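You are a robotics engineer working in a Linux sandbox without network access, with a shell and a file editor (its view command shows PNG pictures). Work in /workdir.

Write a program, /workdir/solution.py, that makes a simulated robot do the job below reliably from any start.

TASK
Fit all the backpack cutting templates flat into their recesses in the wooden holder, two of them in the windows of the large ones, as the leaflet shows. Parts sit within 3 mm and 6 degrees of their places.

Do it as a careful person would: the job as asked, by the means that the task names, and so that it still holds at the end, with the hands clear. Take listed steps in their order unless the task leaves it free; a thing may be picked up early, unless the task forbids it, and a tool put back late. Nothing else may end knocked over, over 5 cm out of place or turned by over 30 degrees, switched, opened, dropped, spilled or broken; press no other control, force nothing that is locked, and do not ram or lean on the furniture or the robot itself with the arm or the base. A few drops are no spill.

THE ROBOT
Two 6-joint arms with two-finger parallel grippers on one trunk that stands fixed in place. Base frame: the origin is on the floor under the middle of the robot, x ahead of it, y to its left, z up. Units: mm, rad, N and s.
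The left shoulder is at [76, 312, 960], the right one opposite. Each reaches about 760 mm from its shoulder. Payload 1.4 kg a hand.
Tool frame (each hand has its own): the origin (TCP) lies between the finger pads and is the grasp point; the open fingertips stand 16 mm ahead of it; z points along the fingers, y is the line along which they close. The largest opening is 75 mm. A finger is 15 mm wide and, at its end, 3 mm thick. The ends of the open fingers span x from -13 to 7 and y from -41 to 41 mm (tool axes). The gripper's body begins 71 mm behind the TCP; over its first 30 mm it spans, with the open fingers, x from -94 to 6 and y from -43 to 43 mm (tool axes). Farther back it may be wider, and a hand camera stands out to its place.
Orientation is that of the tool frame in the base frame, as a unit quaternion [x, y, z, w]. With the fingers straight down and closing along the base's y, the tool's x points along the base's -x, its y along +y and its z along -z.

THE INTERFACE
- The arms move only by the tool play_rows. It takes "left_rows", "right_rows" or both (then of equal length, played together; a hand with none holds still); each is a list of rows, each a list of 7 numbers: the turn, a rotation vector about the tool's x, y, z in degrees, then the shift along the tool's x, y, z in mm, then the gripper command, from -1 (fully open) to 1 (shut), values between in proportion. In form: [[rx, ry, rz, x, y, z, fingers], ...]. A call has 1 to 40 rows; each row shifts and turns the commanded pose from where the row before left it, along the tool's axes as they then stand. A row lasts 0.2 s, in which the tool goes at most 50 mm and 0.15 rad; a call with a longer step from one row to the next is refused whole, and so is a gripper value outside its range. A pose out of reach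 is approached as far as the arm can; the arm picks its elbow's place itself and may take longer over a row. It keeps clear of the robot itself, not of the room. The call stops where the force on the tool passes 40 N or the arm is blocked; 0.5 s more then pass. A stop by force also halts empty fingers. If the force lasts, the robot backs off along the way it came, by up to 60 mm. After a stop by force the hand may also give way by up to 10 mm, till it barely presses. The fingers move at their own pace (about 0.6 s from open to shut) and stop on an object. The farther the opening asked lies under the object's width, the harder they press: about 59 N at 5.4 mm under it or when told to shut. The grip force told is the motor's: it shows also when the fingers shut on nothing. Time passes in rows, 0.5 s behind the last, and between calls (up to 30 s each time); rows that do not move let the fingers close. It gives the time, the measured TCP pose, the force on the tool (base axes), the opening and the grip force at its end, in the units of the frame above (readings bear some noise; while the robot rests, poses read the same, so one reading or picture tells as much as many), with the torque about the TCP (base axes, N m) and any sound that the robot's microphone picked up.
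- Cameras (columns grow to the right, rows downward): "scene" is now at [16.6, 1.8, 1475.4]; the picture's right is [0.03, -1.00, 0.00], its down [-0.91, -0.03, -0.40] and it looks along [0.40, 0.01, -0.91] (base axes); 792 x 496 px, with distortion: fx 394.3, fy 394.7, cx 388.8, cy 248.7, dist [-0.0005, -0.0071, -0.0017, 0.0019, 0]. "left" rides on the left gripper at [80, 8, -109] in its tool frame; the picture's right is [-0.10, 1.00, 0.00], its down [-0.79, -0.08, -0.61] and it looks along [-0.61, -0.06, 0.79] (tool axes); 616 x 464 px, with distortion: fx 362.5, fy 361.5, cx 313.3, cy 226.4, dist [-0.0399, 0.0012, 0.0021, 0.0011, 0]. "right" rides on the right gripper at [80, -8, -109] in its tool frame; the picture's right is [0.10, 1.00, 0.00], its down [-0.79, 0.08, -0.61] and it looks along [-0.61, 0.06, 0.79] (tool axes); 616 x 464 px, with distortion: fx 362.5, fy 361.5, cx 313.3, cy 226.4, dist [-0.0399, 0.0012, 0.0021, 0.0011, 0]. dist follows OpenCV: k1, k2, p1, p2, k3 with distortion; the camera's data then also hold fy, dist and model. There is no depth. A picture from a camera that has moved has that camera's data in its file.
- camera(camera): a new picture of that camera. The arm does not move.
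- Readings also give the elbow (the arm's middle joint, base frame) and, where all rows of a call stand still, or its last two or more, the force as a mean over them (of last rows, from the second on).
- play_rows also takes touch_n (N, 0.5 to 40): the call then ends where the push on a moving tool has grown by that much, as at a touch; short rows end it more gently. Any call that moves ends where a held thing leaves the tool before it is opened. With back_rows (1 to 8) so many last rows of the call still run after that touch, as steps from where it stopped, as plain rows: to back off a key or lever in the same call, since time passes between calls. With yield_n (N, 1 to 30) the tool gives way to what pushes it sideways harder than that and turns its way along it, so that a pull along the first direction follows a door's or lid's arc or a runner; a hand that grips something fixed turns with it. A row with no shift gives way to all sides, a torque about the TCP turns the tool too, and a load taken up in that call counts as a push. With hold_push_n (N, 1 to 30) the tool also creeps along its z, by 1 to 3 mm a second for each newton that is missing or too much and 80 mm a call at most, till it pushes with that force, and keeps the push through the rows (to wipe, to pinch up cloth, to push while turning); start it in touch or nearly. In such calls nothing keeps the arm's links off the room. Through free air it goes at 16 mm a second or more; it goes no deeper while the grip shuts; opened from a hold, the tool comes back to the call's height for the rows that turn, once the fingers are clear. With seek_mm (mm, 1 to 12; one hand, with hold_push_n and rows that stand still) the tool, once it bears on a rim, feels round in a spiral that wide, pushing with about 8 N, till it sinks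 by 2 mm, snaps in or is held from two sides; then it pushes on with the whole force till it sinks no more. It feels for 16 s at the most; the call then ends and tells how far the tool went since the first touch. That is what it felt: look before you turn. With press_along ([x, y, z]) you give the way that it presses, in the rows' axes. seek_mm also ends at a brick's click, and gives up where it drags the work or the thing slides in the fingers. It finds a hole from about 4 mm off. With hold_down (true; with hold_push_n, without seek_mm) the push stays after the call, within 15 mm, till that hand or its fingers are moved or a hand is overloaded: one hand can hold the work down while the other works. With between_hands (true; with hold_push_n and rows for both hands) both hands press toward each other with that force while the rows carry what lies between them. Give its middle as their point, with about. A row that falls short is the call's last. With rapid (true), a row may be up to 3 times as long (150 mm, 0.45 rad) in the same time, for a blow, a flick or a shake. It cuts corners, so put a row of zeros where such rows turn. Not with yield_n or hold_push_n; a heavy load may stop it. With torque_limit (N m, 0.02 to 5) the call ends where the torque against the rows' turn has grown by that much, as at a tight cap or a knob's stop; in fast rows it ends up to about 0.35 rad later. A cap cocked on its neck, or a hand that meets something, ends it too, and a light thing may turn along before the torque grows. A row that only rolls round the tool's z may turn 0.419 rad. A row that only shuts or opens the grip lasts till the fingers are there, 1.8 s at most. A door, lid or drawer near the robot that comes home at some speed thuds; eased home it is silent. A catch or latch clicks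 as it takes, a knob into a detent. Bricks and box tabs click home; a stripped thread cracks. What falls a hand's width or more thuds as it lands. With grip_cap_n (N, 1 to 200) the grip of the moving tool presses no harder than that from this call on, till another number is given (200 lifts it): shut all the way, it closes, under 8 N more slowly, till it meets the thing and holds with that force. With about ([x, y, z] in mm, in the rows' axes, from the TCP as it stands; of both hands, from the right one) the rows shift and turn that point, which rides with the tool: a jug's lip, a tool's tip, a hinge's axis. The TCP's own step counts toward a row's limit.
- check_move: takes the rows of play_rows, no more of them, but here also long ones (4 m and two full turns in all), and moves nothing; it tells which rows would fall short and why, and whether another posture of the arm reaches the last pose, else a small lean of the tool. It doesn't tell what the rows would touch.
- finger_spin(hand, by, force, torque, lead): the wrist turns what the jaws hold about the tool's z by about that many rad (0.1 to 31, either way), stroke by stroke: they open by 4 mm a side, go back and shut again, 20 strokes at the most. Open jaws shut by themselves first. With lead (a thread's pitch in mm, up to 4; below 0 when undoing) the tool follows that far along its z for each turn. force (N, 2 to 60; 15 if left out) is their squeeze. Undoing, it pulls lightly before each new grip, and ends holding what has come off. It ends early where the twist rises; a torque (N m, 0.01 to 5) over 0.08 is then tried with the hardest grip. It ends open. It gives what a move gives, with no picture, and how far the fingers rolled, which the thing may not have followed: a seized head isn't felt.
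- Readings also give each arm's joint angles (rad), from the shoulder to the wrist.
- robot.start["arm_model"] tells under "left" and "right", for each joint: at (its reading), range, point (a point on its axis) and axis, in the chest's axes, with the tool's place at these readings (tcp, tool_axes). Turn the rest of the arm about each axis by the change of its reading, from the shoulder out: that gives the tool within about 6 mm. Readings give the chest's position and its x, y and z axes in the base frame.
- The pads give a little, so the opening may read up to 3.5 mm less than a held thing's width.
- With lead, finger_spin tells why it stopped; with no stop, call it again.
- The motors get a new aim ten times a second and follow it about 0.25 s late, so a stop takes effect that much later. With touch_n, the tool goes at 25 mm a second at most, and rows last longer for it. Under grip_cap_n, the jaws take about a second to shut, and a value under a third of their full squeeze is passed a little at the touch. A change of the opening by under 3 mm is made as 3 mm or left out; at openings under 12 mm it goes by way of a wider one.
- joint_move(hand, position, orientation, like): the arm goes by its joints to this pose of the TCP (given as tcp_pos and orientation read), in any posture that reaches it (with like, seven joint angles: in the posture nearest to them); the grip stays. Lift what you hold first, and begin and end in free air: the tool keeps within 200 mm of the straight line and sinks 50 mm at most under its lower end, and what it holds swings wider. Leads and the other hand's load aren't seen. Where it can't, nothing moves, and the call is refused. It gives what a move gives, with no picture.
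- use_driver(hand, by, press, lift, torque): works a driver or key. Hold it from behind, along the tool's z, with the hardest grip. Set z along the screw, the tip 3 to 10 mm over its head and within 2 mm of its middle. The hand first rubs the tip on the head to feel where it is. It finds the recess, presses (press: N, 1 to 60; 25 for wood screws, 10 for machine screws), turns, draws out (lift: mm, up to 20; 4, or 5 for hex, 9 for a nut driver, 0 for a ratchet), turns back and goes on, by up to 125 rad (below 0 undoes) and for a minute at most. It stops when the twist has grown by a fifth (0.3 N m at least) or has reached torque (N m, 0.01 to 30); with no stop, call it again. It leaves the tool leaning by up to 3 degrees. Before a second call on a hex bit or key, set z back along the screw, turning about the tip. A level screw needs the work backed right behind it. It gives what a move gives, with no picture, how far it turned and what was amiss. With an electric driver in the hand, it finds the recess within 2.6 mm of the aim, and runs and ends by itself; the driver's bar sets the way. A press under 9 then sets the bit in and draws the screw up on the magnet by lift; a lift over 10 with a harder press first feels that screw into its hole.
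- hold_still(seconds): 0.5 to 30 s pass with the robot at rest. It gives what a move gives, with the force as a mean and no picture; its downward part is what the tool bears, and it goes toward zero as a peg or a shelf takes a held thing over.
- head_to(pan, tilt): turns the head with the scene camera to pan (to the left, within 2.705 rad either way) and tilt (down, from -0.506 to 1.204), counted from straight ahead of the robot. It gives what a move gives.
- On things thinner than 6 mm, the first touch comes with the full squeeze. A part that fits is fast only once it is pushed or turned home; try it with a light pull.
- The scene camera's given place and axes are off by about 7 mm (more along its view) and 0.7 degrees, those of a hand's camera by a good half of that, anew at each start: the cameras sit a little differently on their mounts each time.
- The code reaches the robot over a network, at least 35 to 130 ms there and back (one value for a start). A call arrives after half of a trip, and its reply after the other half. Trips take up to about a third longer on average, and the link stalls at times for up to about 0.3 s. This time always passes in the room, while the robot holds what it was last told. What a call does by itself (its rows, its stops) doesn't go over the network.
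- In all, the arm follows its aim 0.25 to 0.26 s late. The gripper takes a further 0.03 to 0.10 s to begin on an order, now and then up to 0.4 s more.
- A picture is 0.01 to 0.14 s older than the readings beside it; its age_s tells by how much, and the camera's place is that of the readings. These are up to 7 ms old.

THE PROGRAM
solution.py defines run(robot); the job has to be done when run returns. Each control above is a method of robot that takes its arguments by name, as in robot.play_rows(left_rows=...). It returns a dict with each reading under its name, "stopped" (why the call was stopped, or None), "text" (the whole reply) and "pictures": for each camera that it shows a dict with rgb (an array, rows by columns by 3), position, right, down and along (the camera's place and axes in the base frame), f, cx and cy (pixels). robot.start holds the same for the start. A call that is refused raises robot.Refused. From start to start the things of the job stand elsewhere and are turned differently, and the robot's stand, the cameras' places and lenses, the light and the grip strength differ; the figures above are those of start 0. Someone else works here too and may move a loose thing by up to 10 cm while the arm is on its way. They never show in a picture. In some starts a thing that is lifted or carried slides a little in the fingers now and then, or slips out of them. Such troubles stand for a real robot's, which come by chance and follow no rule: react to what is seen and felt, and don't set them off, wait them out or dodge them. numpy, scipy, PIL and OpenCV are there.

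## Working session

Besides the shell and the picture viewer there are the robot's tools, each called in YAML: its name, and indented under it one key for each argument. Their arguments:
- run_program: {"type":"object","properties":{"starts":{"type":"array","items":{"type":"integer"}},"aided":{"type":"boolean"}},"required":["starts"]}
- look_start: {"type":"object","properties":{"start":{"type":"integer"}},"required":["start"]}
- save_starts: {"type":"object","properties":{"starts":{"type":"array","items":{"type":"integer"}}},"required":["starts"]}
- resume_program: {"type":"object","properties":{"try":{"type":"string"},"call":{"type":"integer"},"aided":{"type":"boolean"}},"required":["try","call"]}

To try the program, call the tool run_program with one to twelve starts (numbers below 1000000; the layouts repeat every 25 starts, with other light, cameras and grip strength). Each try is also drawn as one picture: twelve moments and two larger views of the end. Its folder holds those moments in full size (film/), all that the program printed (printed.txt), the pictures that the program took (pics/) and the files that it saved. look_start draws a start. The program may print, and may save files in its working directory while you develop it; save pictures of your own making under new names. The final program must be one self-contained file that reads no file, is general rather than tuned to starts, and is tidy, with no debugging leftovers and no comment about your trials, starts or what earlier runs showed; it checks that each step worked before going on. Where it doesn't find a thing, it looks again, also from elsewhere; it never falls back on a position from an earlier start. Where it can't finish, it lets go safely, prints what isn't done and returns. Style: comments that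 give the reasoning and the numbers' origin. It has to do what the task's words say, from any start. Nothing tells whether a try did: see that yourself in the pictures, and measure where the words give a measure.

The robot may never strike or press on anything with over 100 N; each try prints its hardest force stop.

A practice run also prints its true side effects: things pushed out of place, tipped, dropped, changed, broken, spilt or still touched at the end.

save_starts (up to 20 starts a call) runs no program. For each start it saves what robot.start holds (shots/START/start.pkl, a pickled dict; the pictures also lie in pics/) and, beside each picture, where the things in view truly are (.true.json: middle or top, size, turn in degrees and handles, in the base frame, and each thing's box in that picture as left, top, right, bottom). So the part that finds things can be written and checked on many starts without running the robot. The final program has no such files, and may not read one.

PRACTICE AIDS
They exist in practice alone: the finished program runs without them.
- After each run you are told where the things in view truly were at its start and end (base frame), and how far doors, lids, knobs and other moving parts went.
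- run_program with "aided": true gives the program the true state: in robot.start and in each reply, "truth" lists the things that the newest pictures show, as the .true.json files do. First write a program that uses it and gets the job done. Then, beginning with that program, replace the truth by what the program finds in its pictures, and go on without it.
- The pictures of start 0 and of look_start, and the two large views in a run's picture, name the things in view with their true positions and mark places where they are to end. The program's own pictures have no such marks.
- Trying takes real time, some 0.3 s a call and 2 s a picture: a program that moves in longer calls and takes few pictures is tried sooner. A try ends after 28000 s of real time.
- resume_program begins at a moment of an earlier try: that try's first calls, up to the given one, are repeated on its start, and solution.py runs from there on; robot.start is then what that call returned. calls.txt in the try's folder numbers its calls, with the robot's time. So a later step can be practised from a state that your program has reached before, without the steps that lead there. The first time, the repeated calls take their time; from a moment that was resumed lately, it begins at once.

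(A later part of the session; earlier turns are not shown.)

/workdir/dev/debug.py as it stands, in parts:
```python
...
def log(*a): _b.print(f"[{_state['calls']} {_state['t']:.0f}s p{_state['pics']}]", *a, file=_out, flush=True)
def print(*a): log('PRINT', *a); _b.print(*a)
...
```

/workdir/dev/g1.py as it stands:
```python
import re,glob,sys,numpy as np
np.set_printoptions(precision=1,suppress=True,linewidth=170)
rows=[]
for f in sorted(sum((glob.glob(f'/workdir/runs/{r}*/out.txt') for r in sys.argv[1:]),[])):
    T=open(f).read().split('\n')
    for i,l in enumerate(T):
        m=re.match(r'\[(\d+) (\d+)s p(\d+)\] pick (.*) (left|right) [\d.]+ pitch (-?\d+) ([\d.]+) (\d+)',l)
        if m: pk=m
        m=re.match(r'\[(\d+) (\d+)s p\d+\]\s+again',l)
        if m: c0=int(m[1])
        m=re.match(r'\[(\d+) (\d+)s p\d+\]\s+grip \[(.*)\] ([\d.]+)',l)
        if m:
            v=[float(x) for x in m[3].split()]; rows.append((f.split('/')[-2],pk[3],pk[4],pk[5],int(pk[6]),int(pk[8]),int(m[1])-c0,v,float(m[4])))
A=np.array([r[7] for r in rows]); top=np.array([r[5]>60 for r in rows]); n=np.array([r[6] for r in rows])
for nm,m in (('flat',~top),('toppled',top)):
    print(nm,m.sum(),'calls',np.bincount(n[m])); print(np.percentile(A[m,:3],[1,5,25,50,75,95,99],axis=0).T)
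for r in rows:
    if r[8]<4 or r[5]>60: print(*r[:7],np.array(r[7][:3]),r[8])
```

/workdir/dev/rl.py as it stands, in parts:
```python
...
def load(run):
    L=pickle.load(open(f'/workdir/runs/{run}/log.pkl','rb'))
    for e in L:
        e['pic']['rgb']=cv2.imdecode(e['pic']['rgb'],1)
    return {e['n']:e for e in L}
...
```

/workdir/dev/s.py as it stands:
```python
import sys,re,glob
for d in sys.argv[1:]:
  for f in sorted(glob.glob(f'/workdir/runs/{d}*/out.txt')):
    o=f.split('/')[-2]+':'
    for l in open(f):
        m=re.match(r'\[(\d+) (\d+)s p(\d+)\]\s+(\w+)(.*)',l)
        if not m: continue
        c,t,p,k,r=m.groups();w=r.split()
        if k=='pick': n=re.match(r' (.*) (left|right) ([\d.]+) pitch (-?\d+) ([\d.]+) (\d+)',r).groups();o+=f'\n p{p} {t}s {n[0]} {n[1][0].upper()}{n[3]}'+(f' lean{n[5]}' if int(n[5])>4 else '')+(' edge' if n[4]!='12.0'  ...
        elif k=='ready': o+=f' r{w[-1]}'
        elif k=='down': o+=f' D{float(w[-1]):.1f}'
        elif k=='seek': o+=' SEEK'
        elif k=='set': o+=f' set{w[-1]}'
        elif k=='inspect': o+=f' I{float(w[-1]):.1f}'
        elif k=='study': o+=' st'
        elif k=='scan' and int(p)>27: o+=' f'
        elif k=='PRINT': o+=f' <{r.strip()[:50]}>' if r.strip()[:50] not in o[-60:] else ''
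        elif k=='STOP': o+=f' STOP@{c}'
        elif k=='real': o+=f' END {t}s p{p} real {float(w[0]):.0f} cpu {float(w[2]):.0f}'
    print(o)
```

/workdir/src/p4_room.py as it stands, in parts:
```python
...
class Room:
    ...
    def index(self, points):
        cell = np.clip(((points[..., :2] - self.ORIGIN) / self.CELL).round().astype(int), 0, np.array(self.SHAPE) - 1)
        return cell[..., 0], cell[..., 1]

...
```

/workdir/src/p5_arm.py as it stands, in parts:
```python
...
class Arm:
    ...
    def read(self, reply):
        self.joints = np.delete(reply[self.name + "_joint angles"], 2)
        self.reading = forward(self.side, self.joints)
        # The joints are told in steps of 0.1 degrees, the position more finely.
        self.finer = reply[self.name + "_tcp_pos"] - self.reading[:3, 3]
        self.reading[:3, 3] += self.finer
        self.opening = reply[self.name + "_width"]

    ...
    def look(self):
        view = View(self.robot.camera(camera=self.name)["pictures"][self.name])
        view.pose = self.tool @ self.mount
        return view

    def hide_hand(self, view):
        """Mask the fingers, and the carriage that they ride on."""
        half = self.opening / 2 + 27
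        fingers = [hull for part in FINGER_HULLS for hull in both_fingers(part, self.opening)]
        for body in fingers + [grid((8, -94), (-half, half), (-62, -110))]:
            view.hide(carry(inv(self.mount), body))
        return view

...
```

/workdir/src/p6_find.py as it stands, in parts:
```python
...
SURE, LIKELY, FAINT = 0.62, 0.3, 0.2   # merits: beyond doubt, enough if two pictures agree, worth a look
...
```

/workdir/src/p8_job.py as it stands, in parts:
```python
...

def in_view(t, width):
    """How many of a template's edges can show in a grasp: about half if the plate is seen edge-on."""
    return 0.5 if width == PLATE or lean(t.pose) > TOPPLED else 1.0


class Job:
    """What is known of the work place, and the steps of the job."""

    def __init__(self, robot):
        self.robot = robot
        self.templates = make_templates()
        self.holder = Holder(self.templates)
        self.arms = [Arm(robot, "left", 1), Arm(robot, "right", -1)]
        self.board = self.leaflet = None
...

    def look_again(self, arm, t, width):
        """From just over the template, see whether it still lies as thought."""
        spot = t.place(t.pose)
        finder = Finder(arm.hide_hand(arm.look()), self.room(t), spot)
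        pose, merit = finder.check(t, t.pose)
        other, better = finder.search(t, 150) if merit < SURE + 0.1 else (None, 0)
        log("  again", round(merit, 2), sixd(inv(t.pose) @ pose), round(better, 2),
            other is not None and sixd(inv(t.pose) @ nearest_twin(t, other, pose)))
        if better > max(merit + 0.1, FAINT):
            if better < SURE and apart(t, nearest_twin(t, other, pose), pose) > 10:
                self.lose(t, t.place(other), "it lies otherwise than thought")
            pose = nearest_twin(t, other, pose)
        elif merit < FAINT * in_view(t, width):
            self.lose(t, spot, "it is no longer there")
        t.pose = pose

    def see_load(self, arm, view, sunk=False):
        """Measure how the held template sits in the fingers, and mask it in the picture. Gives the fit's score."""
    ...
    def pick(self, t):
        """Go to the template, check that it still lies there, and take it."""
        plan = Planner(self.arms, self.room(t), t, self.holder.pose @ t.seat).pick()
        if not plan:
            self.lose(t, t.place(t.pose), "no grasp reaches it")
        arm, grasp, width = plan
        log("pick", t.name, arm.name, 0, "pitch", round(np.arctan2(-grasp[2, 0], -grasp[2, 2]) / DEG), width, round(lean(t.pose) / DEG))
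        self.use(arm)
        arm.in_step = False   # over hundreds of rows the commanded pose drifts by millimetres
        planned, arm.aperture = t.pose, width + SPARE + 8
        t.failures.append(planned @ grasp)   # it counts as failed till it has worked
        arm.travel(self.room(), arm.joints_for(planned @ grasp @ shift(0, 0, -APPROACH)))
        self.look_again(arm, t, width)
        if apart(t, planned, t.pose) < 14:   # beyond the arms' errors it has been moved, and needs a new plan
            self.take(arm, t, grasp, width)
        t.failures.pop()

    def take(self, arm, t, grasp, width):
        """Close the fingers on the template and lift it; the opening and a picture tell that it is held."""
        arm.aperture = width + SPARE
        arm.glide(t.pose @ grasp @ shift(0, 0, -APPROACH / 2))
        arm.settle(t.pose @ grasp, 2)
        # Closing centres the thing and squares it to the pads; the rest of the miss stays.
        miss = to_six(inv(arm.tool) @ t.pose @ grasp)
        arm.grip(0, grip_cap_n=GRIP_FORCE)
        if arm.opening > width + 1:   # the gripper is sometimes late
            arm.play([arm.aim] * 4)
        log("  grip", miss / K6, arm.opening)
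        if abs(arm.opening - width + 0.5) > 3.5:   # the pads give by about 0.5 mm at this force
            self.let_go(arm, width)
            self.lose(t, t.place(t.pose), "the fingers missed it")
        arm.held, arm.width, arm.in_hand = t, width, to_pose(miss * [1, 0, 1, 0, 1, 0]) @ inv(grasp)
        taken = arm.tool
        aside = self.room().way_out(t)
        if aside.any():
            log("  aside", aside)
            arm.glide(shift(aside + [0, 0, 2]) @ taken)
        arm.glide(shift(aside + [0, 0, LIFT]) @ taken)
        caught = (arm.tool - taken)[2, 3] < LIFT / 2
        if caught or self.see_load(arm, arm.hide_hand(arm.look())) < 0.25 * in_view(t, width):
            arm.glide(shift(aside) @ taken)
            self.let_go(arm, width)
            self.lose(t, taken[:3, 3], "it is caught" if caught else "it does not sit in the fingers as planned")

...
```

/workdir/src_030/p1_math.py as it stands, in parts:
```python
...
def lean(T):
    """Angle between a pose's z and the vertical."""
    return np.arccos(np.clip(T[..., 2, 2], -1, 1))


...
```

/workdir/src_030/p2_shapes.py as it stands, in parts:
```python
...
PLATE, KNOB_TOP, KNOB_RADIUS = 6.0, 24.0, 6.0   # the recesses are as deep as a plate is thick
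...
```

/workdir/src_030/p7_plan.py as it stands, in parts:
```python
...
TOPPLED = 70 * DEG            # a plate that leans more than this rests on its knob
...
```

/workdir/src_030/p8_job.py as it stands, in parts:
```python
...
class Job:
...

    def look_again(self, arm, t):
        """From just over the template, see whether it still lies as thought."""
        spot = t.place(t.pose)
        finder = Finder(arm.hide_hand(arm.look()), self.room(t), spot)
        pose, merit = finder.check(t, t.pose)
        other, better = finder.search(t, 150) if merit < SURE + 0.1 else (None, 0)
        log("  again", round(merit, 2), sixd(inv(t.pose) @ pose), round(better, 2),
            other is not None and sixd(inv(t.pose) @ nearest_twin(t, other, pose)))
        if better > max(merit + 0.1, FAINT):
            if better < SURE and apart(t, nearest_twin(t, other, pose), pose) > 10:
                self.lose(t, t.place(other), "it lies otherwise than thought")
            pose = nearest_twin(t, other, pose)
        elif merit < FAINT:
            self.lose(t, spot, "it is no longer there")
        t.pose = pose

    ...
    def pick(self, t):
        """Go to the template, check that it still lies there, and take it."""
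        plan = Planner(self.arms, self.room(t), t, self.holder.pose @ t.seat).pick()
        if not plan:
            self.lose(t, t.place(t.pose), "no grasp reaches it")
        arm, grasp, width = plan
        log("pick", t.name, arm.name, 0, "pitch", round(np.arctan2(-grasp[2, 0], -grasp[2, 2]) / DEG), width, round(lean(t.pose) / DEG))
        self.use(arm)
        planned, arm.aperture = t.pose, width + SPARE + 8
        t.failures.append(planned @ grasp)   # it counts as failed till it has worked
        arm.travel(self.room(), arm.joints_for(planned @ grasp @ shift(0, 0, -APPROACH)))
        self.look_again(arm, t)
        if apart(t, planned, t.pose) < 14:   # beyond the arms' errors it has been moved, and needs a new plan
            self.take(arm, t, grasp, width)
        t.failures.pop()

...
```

```bash
cd /workdir; python - <<'EOF'
p='src/p8_job.py'
s=open(p).read()
a=s.index('def in_view(t, width):');b=s.index('class Job:')
s=s[:a]+s[b:]
s=s.replace("def look_again(self, arm, t, width):","def look_again(self, arm, t):").replace("self.look_again(arm, t, width)","self.look_again(arm, t)")
s=s.replace("        elif merit < FAINT * in_view(t, width):\n","        elif merit < (FAINT / 2 if lean(t.pose) > TOPPLED else FAINT):   # a toppled plate shows half the edges\n")
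s=s.replace('''        if caught or self.see_load(arm, arm.hide_hand(arm.look())) < 0.25 * in_view(t, width):
''','''        least = 0.12 if width == PLATE else 0.25   # a plate that is held by its faces is seen edge-on
        if caught or self.see_load(arm, arm.hide_hand(arm.look())) < least:
''')
open(p,'w').write(s)
EOF
sh mk.sh; python dev/s.py 033_start127 033_start113 033_start114; grep -h "settle" runs/033*/out.txt | awk '{print}' | grep -v " 0.0$" | head -40
```

```text
033_start127: st st st st st
 p31 303s front panel R38: D4.3 D0.2 I0.6
 p38 362s back panel L0: D0.3 I0.8
 p44 412s lash patch R0: set0
 p47 457s lash patch L23: D-0.2 I0.1
 p53 507s front pocket R30: D-0.2 I0.3
 p59 550s left gusset R30: set0
 p62 585s left gusset L0: D0.6 I0.5
 p68 635s right gusset L30: set0
 p71 668s right gusset R-15: D0.9 I0.6
 p77 716s left strap L-30 lean89 edge: set30
 p80 761s left strap L0: <left strap: it lies otherwise than thought> st
 p82 774s left strap L15: D0.8 I0.6
 p88 813s right strap R-15 lean20: D-0.4 I0.7
 p94 861s handle L-15: D4.0 D0.9 I0.5
 p101 923s side pocket L38: set0
 p104 957s side pocket L0: D1.4 D1.5 D1.9 D1.9 D2.1 D1.9 D5.4 D1.5 I0.7
 p117 1028s bag floor L0: D1.2 I0.8 I0.8 I0.8 I0.6 I0.6 I0.6 I0.8 I0.8 I0.1 I0.5 I0.4 I0.6 <All templates are in place.> END 1194s p145 real 1416 cpu 347
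033_start113: st st st st st st st
 p33 375s front panel R30: D0.5 I0.6
 p39 422s back panel L30: set0
 p42 473s back panel L23: D0.7 I0.6
 p48 511s lash patch R90 lean112: set33
 p51 570s lash patch L30: D-0.2 I0.1
 p57 620s front pocket R-7: D0.3 I0.4
 p63 665s left gusset R38: set0
 p66 703s left gusset L-15: D0.4 I0.7
 p72 761s right gusset L30: set0
 p75 793s right gusset R0: D0.4 I0.7
 p81 840s left strap L30: set0
 p84 883s left strap L-15: D0.8 I0.7
 p90 923s right strap R23 lean19: STOP@325 <right strap: the right arm was stopped: stopped in> st st
 p94 960s right strap R-22 lean21: D4.7 D-0.1 I0.6
 p101 1009s handle L0: set0
 p104 1048s handle R0: D-0.3 I0.6
 p110 1104s side pocket R-15 lean28: D-0.1 I0.5
 p116 1143s bag floor L-7: D0.7 I0.8 I0.6 I0.6 I0.7 I0.4 I0.7 I0.8 I0.6 I0.1 I0.7 I0.6 I0.6 <All templates are in place.> END 1335s p144 real 1554 cpu 425
033_start114: st st st
 p29 273s front panel R30: D0.4 I0.6
 p35 325s back panel L30: set0
 p38 373s back panel L-15: D0.4 I0.6
 p44 415s lash patch R38: D-0.0 I0.1
 p50 470s front pocket R-7: D0.6 I0.4
 p56 511s left gusset R38: set0
 p59 550s left gusset L-15: D2.2 D2.4 D2.4 D2.4 D2.2 D4.7 D0.6 I0.5
 p71 627s right gusset L30: set0
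 p74 662s right gusset R0: D1.6 D1.8 D1.7 D1.1 I0.5
 p83 724s left strap L-15 lean22: D0.2 I0.5
 p89 777s right strap R-7: D3.4 D-0.2 I0.7
 p96 830s handle L38: set2
 p99 878s handle R0: D-0.3 I0.6
 p105 933s side pocket R-15: D0.0 I0.5
 p111 976s bag floor L-7: D0.9 I0.8 I0.7 I0.5 I0.7 I0.4 I0.5 I0.7 I0.6 I0.3 I0.7 I0.7 I0.5 <All templates are in place.> END 1154s p139 real 1350 cpu 321
[94 470s p38]   settle [ 2.29 -0.41  0.65  0.04  0.27 -0.07] [0.   0.09 0.   0.35 0.   0.01]
[95 471s p38]   settle [-1.5   0.46 -1.96 -0.   -0.01  0.18] [0.   0.   0.56 0.49 0.   0.07]
[96 472s p38]   settle [ 0.07 -0.2  -0.46  0.01  0.11  0.17] [0. 0. 0. 0. 0. 0.]
[119 526s p44]   settle [-0.71  0.66 -0.03 -0.2   0.18  0.12] [0.   0.19 0.   0.5  0.1  0.  ]
[316 1179s p124]   settle [-0.97  0.05 -0.23  0.12 -0.04 -0.  ] [0.1  0.16 0.38 0.27 0.2  0.  ]
[437 1452s p153]   settle [ 0.54 -1.06 -2.64  0.53 -0.01  0.11] [0.   0.   0.4  0.51 0.07 0.  ]
[438 1454s p153]   settle [ 1.66  0.35 -1.31  0.07 -0.04  0.1 ] [0.   0.57 0.6  0.6  0.02 0.01]
[439 1455s p153]   settle [ 0.28 -3.66 -4.    0.49 -0.01 -0.01] [0.18 0.6  0.6  0.59 0.07 0.  ]
[500 1600s p168]   settle [ 0.99 -0.48 -0.82  0.03  0.31 -0.  ] [0.17 0.   0.   0.06 0.07 0.03]
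[78 394s p34]   settle [-1.06 -0.34 -0.3   0.11 -0.13  0.02] [0.21 0.39 0.41 0.18 0.4  0.34]
[101 449s p40]   settle [-1.39 -0.82 -0.32 -0.04 -0.28 -0.42] [0.07 0.13 0.   0.14 0.09 0.22]
[117 484s p43]   settle [ 1.27  1.32 -0.61 -0.35  0.25 -0.01] [0.11 0.22 0.6  0.51 0.   0.12]
[140 541s p49]   settle [-0.36  1.56  3.81 -0.22  0.1  -0.21] [0.23 0.41 0.1  0.54 0.31 0.02]
[141 542s p49]   settle [-0.39  1.33  3.87 -0.3   0.2  -0.2 ] [0.44 0.6  0.25 0.6  0.6  0.02]
[142 543s p49]   settle [-0.44  1.52  3.76 -0.3   0.2  -0.2 ] [0.59 0.6  0.35 0.6  0.6  0.  ]
[159 594s p52]   settle [-1.02  0.61 -0.06 -0.    0.02 -0.07] [0.05 0.   0.1  0.43 0.   0.08]
[203 683s p64]   settle [ 0.09  0.27 -0.42  0.    0.23  0.16] [0.09 0.21 0.27 0.33 0.04 0.1 ]
[241 774s p73]   settle [ 0.28 -1.    0.48  0.35 -0.02  0.02] [0.18 0.13 0.11 0.6  0.21 0.27]
[280 860s p82]   settle [-1.33 -1.46 -0.57 -0.05 -0.13  0.21] [0.27 0.31 0.21 0.   0.32 0.28]
[281 861s p82]   settle [-2.3   0.34 -1.68  0.21 -0.18 -0.05] [0.49 0.16 0.16 0.   0.43 0.29]
[282 863s p82]   settle [-2.19 -0.71 -0.14  0.14 -0.33 -0.09] [0.41 0.28 0.   0.   0.14 0.27]
[321 943s p91]   settle [ 0.01 -0.51 -0.02  0.03  0.07 -0.15] [0.17 0.24 0.49 0.02 0.   0.06]
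[70 299s p30]   settle [-0.12  1.25  0.79 -0.04 -0.07 -0.  ] [0.24 0.04 0.   0.6  0.27 0.17]
[93 354s p36]   settle [-0.15  0.61  0.66 -0.01 -0.1  -0.06] [0.   0.3  0.5  0.23 0.   0.  ]
[131 440s p45]   settle [0.45 0.17 0.15 0.08 0.06 0.05] [0.06 0.02 0.16 0.56 0.2  0.17]
[174 529s p57]   settle [-0.13 -0.27  0.16 -0.07  0.02 -0.08] [0.11 0.42 0.46 0.31 0.24 0.19]
[230 643s p72]   settle [-0.04 -0.21  1.3  -0.02 -0.03 -0.02] [0.13 0.12 0.   0.6  0.2  0.04]
[278 742s p84]   settle [ 0.25  0.81 -0.1  -0.1   0.12  0.04] [0.24 0.   0.03 0.29 0.28 0.36]
[327 857s p97]   settle [-0.86  1.56 -0.31 -0.21 -0.08 -0.23] [0.21 0.38 0.58 0.32 0.15 0.19]
[99 382s p39]   settle [-0.59  1.25 -1.08 -0.21  0.12  0.14] [0.04 0.55 0.   0.   0.06 0.02]
[138 482s p48]   settle [-1.65  0.25 -0.71 -0.05 -0.4   0.  ] [0.08 0.35 0.06 0.   0.08 0.05]
[182 567s p60]   settle [ 0.1   1.27  0.21  0.03  0.08 -0.14] [0.06 0.41 0.34 0.6  0.01 0.02]
[258 742s p78]   settle [ 0.33 -0.79  0.6   0.03  0.11 -0.05] [0.   0.09 0.32 0.27 0.   0.24]
[280 783s p83]   settle [-0.56 -0.53 -0.43  0.15 -0.03 -0.16] [0.11 0.   0.   0.26 0.   0.  ]
```

run_program:
  starts: [112,137]
  aided: true

```text
start 112: the program ran to its end; ended at 1381 s after 491 calls; force stops 0; side effects: none; picture: runs/034_start112/film.png
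truly, at the start (base frame, mm): back panel template middle [564.0, 142.0, 780.0], turned 90.0 degrees; front panel template middle [564.0, -322.0, 780.0], turned -96.0 degrees; left gusset template middle [569.0, -408.0, 780.0], turned 90.0 degrees; right gusset template middle [567.0, 228.0, 780.0], turned -85.0 degrees; left strap template middle [586.0, 384.0, 762.0], turned 166.0 degrees; right strap template middle [565.0, -468.0, 780.0], turned 90.0 degrees; bag floor template middle [450.0, 245.0, 780.0], turned 90.0 degrees; side pocket template middle [399.0, -263.0, 776.0], turned 137.0 degrees; handle template middle [667.0, 165.0, 762.0], turned -10.0 degrees; front pocket template middle [450.0, -390.0, 780.0], turned 180.0 degrees; lash patch template middle [480.0, -507.0, 760.0], turned 155.0 degrees
truly, at the end (base frame, mm): back panel template middle [558.0, -43.0, 792.0], turned -90.0 degrees; front panel template middle [558.0, -138.0, 792.0], turned -89.0 degrees; left gusset template middle [558.0, 24.0, 792.0], turned -90.0 degrees; right gusset template middle [557.0, -205.0, 792.0], turned -90.0 degrees; left strap template middle [557.0, 64.0, 792.0], turned -90.0 degrees; right strap template middle [556.0, -244.0, 792.0], turned -90.0 degrees; bag floor template middle [474.0, -90.0, 792.0], turned -90.0 degrees; side pocket template middle [475.0, 15.0, 792.0], turned -90.0 degrees; handle template middle [474.0, -200.0, 792.0], turned 91.0 degrees; front pocket template middle [539.0, -138.0, 792.0], turned -88.0 degrees; lash patch template middle [579.0, -43.0, 792.0], turned 1.0 degrees
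right gusset: it lies otherwise than thought
All templates are in place.

start 137: the program ran to its end; ended at 1375 s after 501 calls; force stops 0; side effects: none; picture: runs/034_start137/film.png
truly, at the start (base frame, mm): back panel template middle [564.0, 142.0, 780.0], turned 90.0 degrees; front panel template middle [564.0, -322.0, 780.0], turned -96.0 degrees; left gusset template middle [569.0, -408.0, 780.0], turned 90.0 degrees; right gusset template middle [567.0, 228.0, 780.0], turned -85.0 degrees; left strap template middle [586.0, 384.0, 762.0], turned 166.0 degrees; right strap template middle [565.0, -468.0, 780.0], turned 90.0 degrees; bag floor template middle [450.0, 245.0, 780.0], turned 90.0 degrees; side pocket template middle [399.0, -263.0, 776.0], turned 137.0 degrees; handle template middle [667.0, 165.0, 762.0], turned -10.0 degrees; front pocket template middle [450.0, -390.0, 780.0], turned 180.0 degrees; lash patch template middle [480.0, -507.0, 760.0], turned 155.0 degrees
truly, at the end (base frame, mm): back panel template middle [558.0, -43.0, 792.0], turned -90.0 degrees; front panel template middle [558.0, -138.0, 792.0], turned -89.0 degrees; left gusset template middle [557.0, 24.0, 792.0], turned -90.0 degrees; right gusset template middle [556.0, -205.0, 792.0], turned -90.0 degrees; left strap template middle [557.0, 64.0, 792.0], turned -90.0 degrees; right strap template middle [556.0, -244.0, 792.0], turned -90.0 degrees; bag floor template middle [474.0, -90.0, 792.0], turned -90.0 degrees; side pocket template middle [475.0, 15.0, 792.0], turned -90.0 degrees; handle template middle [474.0, -200.0, 792.0], turned 90.0 degrees; front pocket template middle [539.0, -138.0, 792.0], turned -88.0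 degrees; lash patch template middle [579.0, -43.0, 792.0], turned 1.0 degrees
left gusset: the right arm was stopped: stopped in row 5 (right hand): the held thing left the tool; the commanded pose is now the measured one
All templates are in place.
```

```bash
cd /workdir; python dev/g1.py 033 034; python dev/g1.py 030 031 | head -10; python dev/s.py 034; grep -n -B12 -A8 "lies otherwise" runs/034_start112/out.txt runs/033_start127/out.txt | cut -c1-260
```

```text
flat 94 calls [ 0  0  0 54 34  3  3]
[[-1.9 -1.4 -0.6  0.   0.6  1.2  1.6]
 [-1.5 -1.  -0.6  0.   0.6  1.3  1.6]
 [-1.8 -1.1 -0.3  0.2  0.8  1.2  1.4]]
toppled 4 calls [0 0 0 0 2 0 2]
[[-0.4 -0.3  0.1  0.5  0.6  0.7  0.7]
 [-0.7 -0.6  0.2  0.7  1.   1.4  1.5]
 [ 0.6  0.7  0.9  1.9  3.1  3.6  3.7]]
033_start113 48 lash patch right 90 112 6 [-0.4  1.5  3.8] 11.2
033_start127 77 left strap left -30 89 4 [ 0.3 -0.8  0.6] 5.0
034_start112 52 lash patch right 90 114 4 [0.6 0.9 1. ] 11.1
034_start137 49 lash patch right 90 113 6 [0.7 0.6 2.9] 11.2
flat 265 calls [  0   0   0 149  52  63   1]
[[-3.6 -1.8 -0.9 -0.1  0.7  1.5  3.3]
 [-2.6 -1.5 -0.6  0.1  0.7  2.   4.9]
 [-2.7 -1.7 -0.3  0.3  0.9  1.6  2.8]]
toppled 9 calls [0 0 0 1 1 7]
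[[-1.5 -1.3 -1.   0.6  1.6  4.   4.5]
 [ 0.2  0.3  0.6  1.7  2.5  3.9  4.5]
 [-1.  -0.6  1.1  3.2  3.8  4.9  5. ]]
030_start83 147 handle right 82 106 5 [-1.1  0.3  4.7] 11.2
030_start85 43 lash patch right 98 113 4 [-0.3  1.7  0.1] 11.5
034_start112: st st st st st st st st st st st
 p37 437s front panel R23: D0.5 I0.5
 p43 482s back panel L30: set0
 p46 521s back panel R-15: D0.6 I0.5
 p52 574s lash patch R90 lean114: set32
 p55 623s lash patch R30: D-0.4 I0.1
 p61 664s front pocket R0: D-0.0 I0.2
 p67 706s left gusset R38: set0
 p70 743s left gusset L-22: D-0.0 I0.5
 p76 798s right gusset L15: <right gusset: it lies otherwise than thought> st
 p78 811s right gusset L15: set0
 p81 841s right gusset R-15: D0.4 I0.5
 p87 899s left strap L-22: D-2.1 I0.5
 p93 959s right strap R-7: D2.9 D2.7 D5.0 D-0.1 I0.7
 p102 1023s handle L38: set0
 p105 1070s handle R0: D4.7 D3.5 D2.9 D3.8 D2.6 D-0.2 I0.4
 p116 1147s side pocket R-7 lean44: D1.4 D-0.9 I0.6
 p123 1194s bag floor L-22: D0.8 I0.8 I0.7 I0.6 I0.5 I0.3 I0.6 I0.5 I0.5 I0.2 I0.7 I0.5 I0.7 <All templates are in place.> END 1381s p151 real 1634 cpu 482
034_start137: st st st st st st st st
 p34 406s front panel R23: D0.5 I0.4
 p40 452s back panel L30: set0
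 p43 494s back panel R-15: D0.3 I0.4
 p49 547s lash patch R90 lean113: set32
 p52 595s lash patch R30: D-0.5 I0.1
 p58 637s front pocket R0: D-0.1 I0.2
 p64 678s left gusset R30: set0 STOP@209 <left gusset: the right arm was stopped: stopped in> st
 p67 711s left gusset R30: set0
 p70 745s left gusset L-15: D0.6 I0.5
 p76 800s right gusset L30: set0
 p79 832s right gusset R0: D1.2 I0.6
 p85 879s left strap L-22: D0.6 I0.5
 p91 938s right strap R0: D2.7 D3.4 D0.3 I0.6
 p99 995s handle L38: set0
 p102 1043s handle R0: D3.5 D2.8 D-0.5 I0.8
 p110 1110s side pocket R-7 lean45: D2.4 D2.9 D2.7 D2.3 D2.7 D3.5 D3.5 D2.8 D2.4 I0.4
 p124 1187s bag floor L-22: D0.5 I0.8 I0.7 I0.6 I0.7 I0.5 I0.3 I0.6 I0.1 I0.4 I0.5 I0.5 I0.7 <All templates are in place.> END 1376s p152 real 1623 cpu 460
runs/034_start112/out.txt-273-[232 780s p73]   poise [-0.06 -1.27  0.45 -0.06 -0.48  0.04]
runs/034_start112/out.txt-274-[233 782s p73]   read [-3.25 -0.39  5.66  0.02  0.31  0.05]
runs/034_start112/out.txt-275-[234 782s p74]   held [0.66, 0.66] [ 0.16 -0.06 -0.24 -0.14 -0.2   0.02] 11.2
runs/034_start112/out.txt-276-[234 782s p74]   holder 0.77 [ 0.58  2.07  1.41  0.71  0.26 -0.08]
runs/034_start112/out.txt-277-[234 782s p74]   down [ 0.26 -0.38 -0.01  0.08 -0.04  0.01] -0.0
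runs/034_start112/out.txt-278-[239 793s p75]   holder 0.84 [-0.87  2.62  1.49  0.38 -0.18  0.43]
runs/034_start112/out.txt-279-[241 798s p76]   holder 0.74 [-0.49  1.26  0.01 -0.05  0.09 -0.05]
runs/034_start112/out.txt-280-[241 798s p76]   inspect left gusset 2 0.72 0.72 marks 0.84 [ 0.22 -0.6   0.4  -0.17 -0.06  0.1 ] [ 0.23 -0.62  0.42 -0.17 -0.13  0.08] true ([556.0, 25.0, 792.0], -90.0, 0) 0.53
runs/034_start112/out.txt-281-[241 798s p76]   cost 5.6
runs/034_start112/out.txt-282-[241 798s p76] pick right gusset left 0 pitch 15 12.0 0
runs/034_start112/out.txt-283-[244 805s p77]   again 0.01 [ 4.46 -5.54 -1.24  0.07 -0.06  3.59] 0.52 [  6.78 -42.62   0.51   0.42  -0.84   5.82]
runs/034_start112/out.txt-284-[244 805s p77] 
runs/034_start112/out.txt:285:[244 805s p77] PRINT right gusset: it lies otherwise than thought
runs/034_start112/out.txt-286-[246 811s p78]   study right gusset 0.92 (array([512.06, 218.98, 758.55]), 0)
runs/034_start112/out.txt-287-[246 811s p78]   cost 5.3
runs/034_start112/out.txt-288-[246 811s p78] pick right gusset left 0 pitch 15 12.0 0
runs/034_start112/out.txt-289-[249 818s p79]   again 0.72 [ 0.4   1.71 -1.34 -0.01 -0.05 -0.03] 0 False
runs/034_start112/out.txt-290-[251 822s p79]   settle [-0.09  0.    0.82  0.1   0.04  0.15] 0.0
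runs/034_start112/out.txt-291-[252 823s p79]   grip [-0.09  0.    0.82  0.1   0.04  0.15] 11.3
runs/034_start112/out.txt-292-[254 825s p80]   held [0.7, 0.7] [-1.62  1.79  0.25  0.55 -0.52 -0.14] 11.3
runs/034_start112/out.txt-293-[254 825s p80] set down [-212.  -95.    0.   -0.   -0. -105.] 0
--
runs/033_start127/out.txt-263-[258 742s p78]   settle [ 0.33 -0.79  0.6   0.03  0.11 -0.05] [0.   0.09 0.32 0.27 0.   0.24]
runs/033_start127/out.txt-264-[259 744s p78]   MOVED play_rows left strap template [632. 487. 757.] 171.0 90 -> [632. 486. 758.] -169.0 92
runs/033_start127/out.txt-265-[259 744s p78]   grip [ 0.33 -0.79  0.6   0.03  0.11 -0.05] 5.0
runs/033_start127/out.txt-266-[259 744s p78]   aside [-0.    0.86  0.  ]
runs/033_start127/out.txt-267-[262 747s p79]   held [0.43, 0.47] [-0.22 -0.19 -0.08  0.07 -0.01  0.08] 5.0
runs/033_start127/out.txt-268-[262 747s p79] set down [-380.  -11.   -0.    0.    0.  180.] 30
runs/033_start127/out.txt-269-[264 753s p80]   held [0.4, 0.39] [-0.81 -0.34 -0.13  0.05 -0.   -0.54] 5.0
runs/033_start127/out.txt-270-[268 758s p80]   MOVED play_rows left strap template [526. 447. 792.] 92.0 31 -> [542. 504. 762.] 71.0 0
runs/033_start127/out.txt-271-[269 761s p80]   cost 1.1
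runs/033_start127/out.txt-272-[269 761s p80] pick left strap left 0 pitch 0 12.0 0
runs/033_start127/out.txt-273-[272 766s p81]   again 0.03 [ 3.11 -1.62 -0.76  0.01 -0.09  0.32] 0.54 [ 70.77 -21.62 -17.03  -0.21   0.14 -19.29]
runs/033_start127/out.txt-274-[272 766s p81] 
runs/033_start127/out.txt:275:[272 766s p81] PRINT left strap: it lies otherwise than thought
runs/033_start127/out.txt-276-[274 774s p82]   study left strap 0.79 (array([526.99, 507.61, 742.5 ]), 0)
runs/033_start127/out.txt-277-[274 774s p82]   cost 2.0
runs/033_start127/out.txt-278-[274 774s p82] pick left strap left 0 pitch 15 12.0 0
runs/033_start127/out.txt-279-[277 778s p83]   again 0.95 [-0.   -0.3   0.08  0.23  0.01  0.03] 0 False
runs/033_start127/out.txt-280-[279 782s p83]   settle [-2.22 -2.86 -1.87  0.62 -0.15 -0.35] 0.0
runs/033_start127/out.txt-281-[280 783s p83]   settle [-0.56 -0.53 -0.43  0.15 -0.03 -0.16] [0.11 0.   0.   0.26 0.   0.  ]
runs/033_start127/out.txt-282-[281 784s p83]   MOVED play_rows left strap template [542. 504. 762.] 71.0 0 -> [544. 504. 762.] 70.0 0
runs/033_start127/out.txt-283-[281 784s p83]   grip [-0.56 -0.53 -0.43  0.15 -0.03 -0.16] 11.2
```

```bash
cd /workdir; export OMP_NUM_THREADS=1 OPENBLAS_NUM_THREADS=1; cat > dev/q5.py <<'EOF'
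import re,glob,sys,pickle,numpy as np
for run in sys.argv[1:]:
  for f in sorted(glob.glob(f'/workdir/runs/{run}*/out.txt')):
    d=f.rsplit('/',1)[0];L={e['n']:e for e in pickle.load(open(d+'/log.pkl','rb'))};seq=[]
    def flush():
        if len(seq)>=4:
            print(d.split('/')[-1]);[print('  ',*s) for s in seq]
        seq.clear()
    for l in open(f):
        m=re.match(r'\[\d+ \d+s p(\d+)\]\s+down (.*)',l)
        if m:
            e=L[int(m[1])];q=next((q for q in e['truth'] if q['name'].startswith(e['held'])),{})
            seq.append((m[1],e['held'],m[2],q.get('centre'),q.get('yaw'),q.get('tilt')))
        elif 'inspect' in l: flush()
EOF
python dev/q5.py 033 034
```

```text
033_start114
   63 left gusset [ 0.07 -0.53  2.25 -0.09 -0.24  0.17] 2.2 [556.0, 75.0, 792.0] -90.0 1
   64 left gusset [ 0.14 -0.6   2.36 -0.2  -0.06  0.08] 2.4 [556.0, 75.0, 792.0] -90.0 1
   65 left gusset [ 0.16 -0.58  2.45 -0.05 -0.01 -0.04] 2.4 [556.0, 75.0, 792.0] -90.0 1
   66 left gusset [ 0.21 -0.61  2.39 -0.21  0.11  0.01] 2.4 [556.0, 75.0, 792.0] -90.0 1
   67 left gusset [ 0.21 -0.73  2.15 -0.24  0.35 -0.2 ] 2.2 [556.0, 75.0, 792.0] -90.0 1
   68 left gusset [ 0.5   1.86  4.69  0.43 -0.25  0.42] 4.7 [559.0, 74.0, 797.0] -90.0 1
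   69 left gusset [-0.54  0.44  0.6  -0.16  0.61 -0.14] 0.6 [557.0, 75.0, 792.0] -90.0 1
033_start114
   78 right gusset [ 0.01  0.04  1.64  0.16  0.55 -0.2 ] 1.6 [556.0, -155.0, 792.0] -90.0 0
   79 right gusset [ 0.12  0.12  1.81  0.3   0.49 -0.16] 1.8 [556.0, -155.0, 792.0] -90.0 0
   80 right gusset [ 0.22  0.02  1.75 -0.01  0.66  0.31] 1.7 [556.0, -155.0, 792.0] -90.0 1
   81 right gusset [-0.57 -0.03  1.12 -0.07 -0.9  -0.2 ] 1.1 [557.0, -155.0, 792.0] -90.0 2
033_start127
   108 side pocket [-0.01 -0.33  1.42 -0.22 -0.82 -0.34] 1.4 [474.0, 165.0, 792.0] -91.0 1
   109 side pocket [-0.24 -0.34  1.53 -0.34 -0.99  0.15] 1.5 [474.0, 165.0, 792.0] -90.0 1
   110 side pocket [-0.24 -0.38  1.91 -0.38 -0.55  0.09] 1.9 [474.0, 165.0, 792.0] -90.0 1
   111 side pocket [-0.14 -0.42  1.93 -0.17 -0.13  0.17] 1.9 [474.0, 165.0, 792.0] -90.0 1
   112 side pocket [-0.31 -0.31  2.05 -0.06  0.28 -0.32] 2.1 [474.0, 165.0, 793.0] -91.0 2
   113 side pocket [-0.09 -0.38  1.93 -0.08  0.15  0.15] 1.9 [474.0, 165.0, 793.0] -90.0 2
   114 side pocket [ 0.82  0.81  5.37  0.4   0.57 -0.17] 5.4 [475.0, 164.0, 797.0] -91.0 2
   115 side pocket [ 0.26 -0.34  1.51 -0.08  0.21 -0.16] 1.5 [474.0, 164.0, 792.0] -90.0 1
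034_start112
   97 right strap [-0.13  0.09  2.95  0.04  0.84  0.33] 2.9 [556.0, -244.0, 796.0] -90.0 2
   98 right strap [0.17 0.15 2.73 0.16 0.79 0.29] 2.7 [556.0, -244.0, 795.0] -90.0 2
   99 right strap [-1.96 -0.64  5.04  0.01 -0.4  -0.3 ] 5.0 [556.0, -242.0, 798.0] -90.0 1
   100 right strap [ 0.47  0.03 -0.13 -0.16 -0.79 -0.22] -0.1 [556.0, -244.0, 792.0] -90.0 0
034_start112
   109 handle [ 0.51  1.92  4.69  0.24 -0.11 -0.06] 4.7 [471.0, -199.0, 798.0] 90.0 1
   110 handle [ 0.3   0.11  3.54  0.02  0.46 -0.38] 3.5 [473.0, -199.0, 796.0] 90.0 1
   111 handle [-0.3  -0.36  2.92 -0.16  0.22  0.16] 2.9 [474.0, -200.0, 795.0] 91.0 1
   112 handle [ 1.32 -0.09  3.77  0.09 -0.14 -0.77] 3.8 [474.0, -198.0, 796.0] 90.0 2
   113 handle [-0.27 -0.49  2.65  0.27 -0.03  0.4 ] 2.6 [474.0, -200.0, 795.0] 91.0 2
   114 handle [-0.3  -0.28 -0.22 -0.72  0.67  0.45] -0.2 [474.0, -200.0, 792.0] 91.0 0
034_start137
   114 side pocket [-0.1   0.3   2.38  0.47  0.04  0.01] 2.4 [474.0, 15.0, 793.0] -91.0 2
   115 side pocket [ 0.03  0.52  2.94  0.29 -0.05 -0.05] 2.9 [474.0, 15.0, 793.0] -90.0 2
   116 side pocket [-0.16  0.56  2.72  0.75 -0.06 -0.36] 2.7 [474.0, 15.0, 793.0] -91.0 2
   117 side pocket [-0.36  0.51  2.26  0.84 -0.2  -0.2 ] 2.3 [474.0, 15.0, 792.0] -90.0 1
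   118 side pocket [ 0.03  0.49  2.67  0.67 -0.13  0.17] 2.7 [474.0, 15.0, 792.0] -90.0 1
   119 side pocket [0.6  0.85 3.47 0.4  0.02 0.14] 3.5 [474.0, 15.0, 792.0] -90.0 1
   120 side pocket [ 0.53  0.74  3.46  0.7  -0.14 -0.01] 3.5 [474.0, 15.0, 792.0] -90.0 0
   121 side pocket [ 0.04  0.44  2.76  0.73 -0.45  0.05] 2.8 [474.0, 15.0, 792.0] -90.0 0
   122 side pocket [-0.22  0.42  2.37  0.91 -0.56  0.07] 2.4 [474.0, 15.0, 792.0] -90.0 0
```

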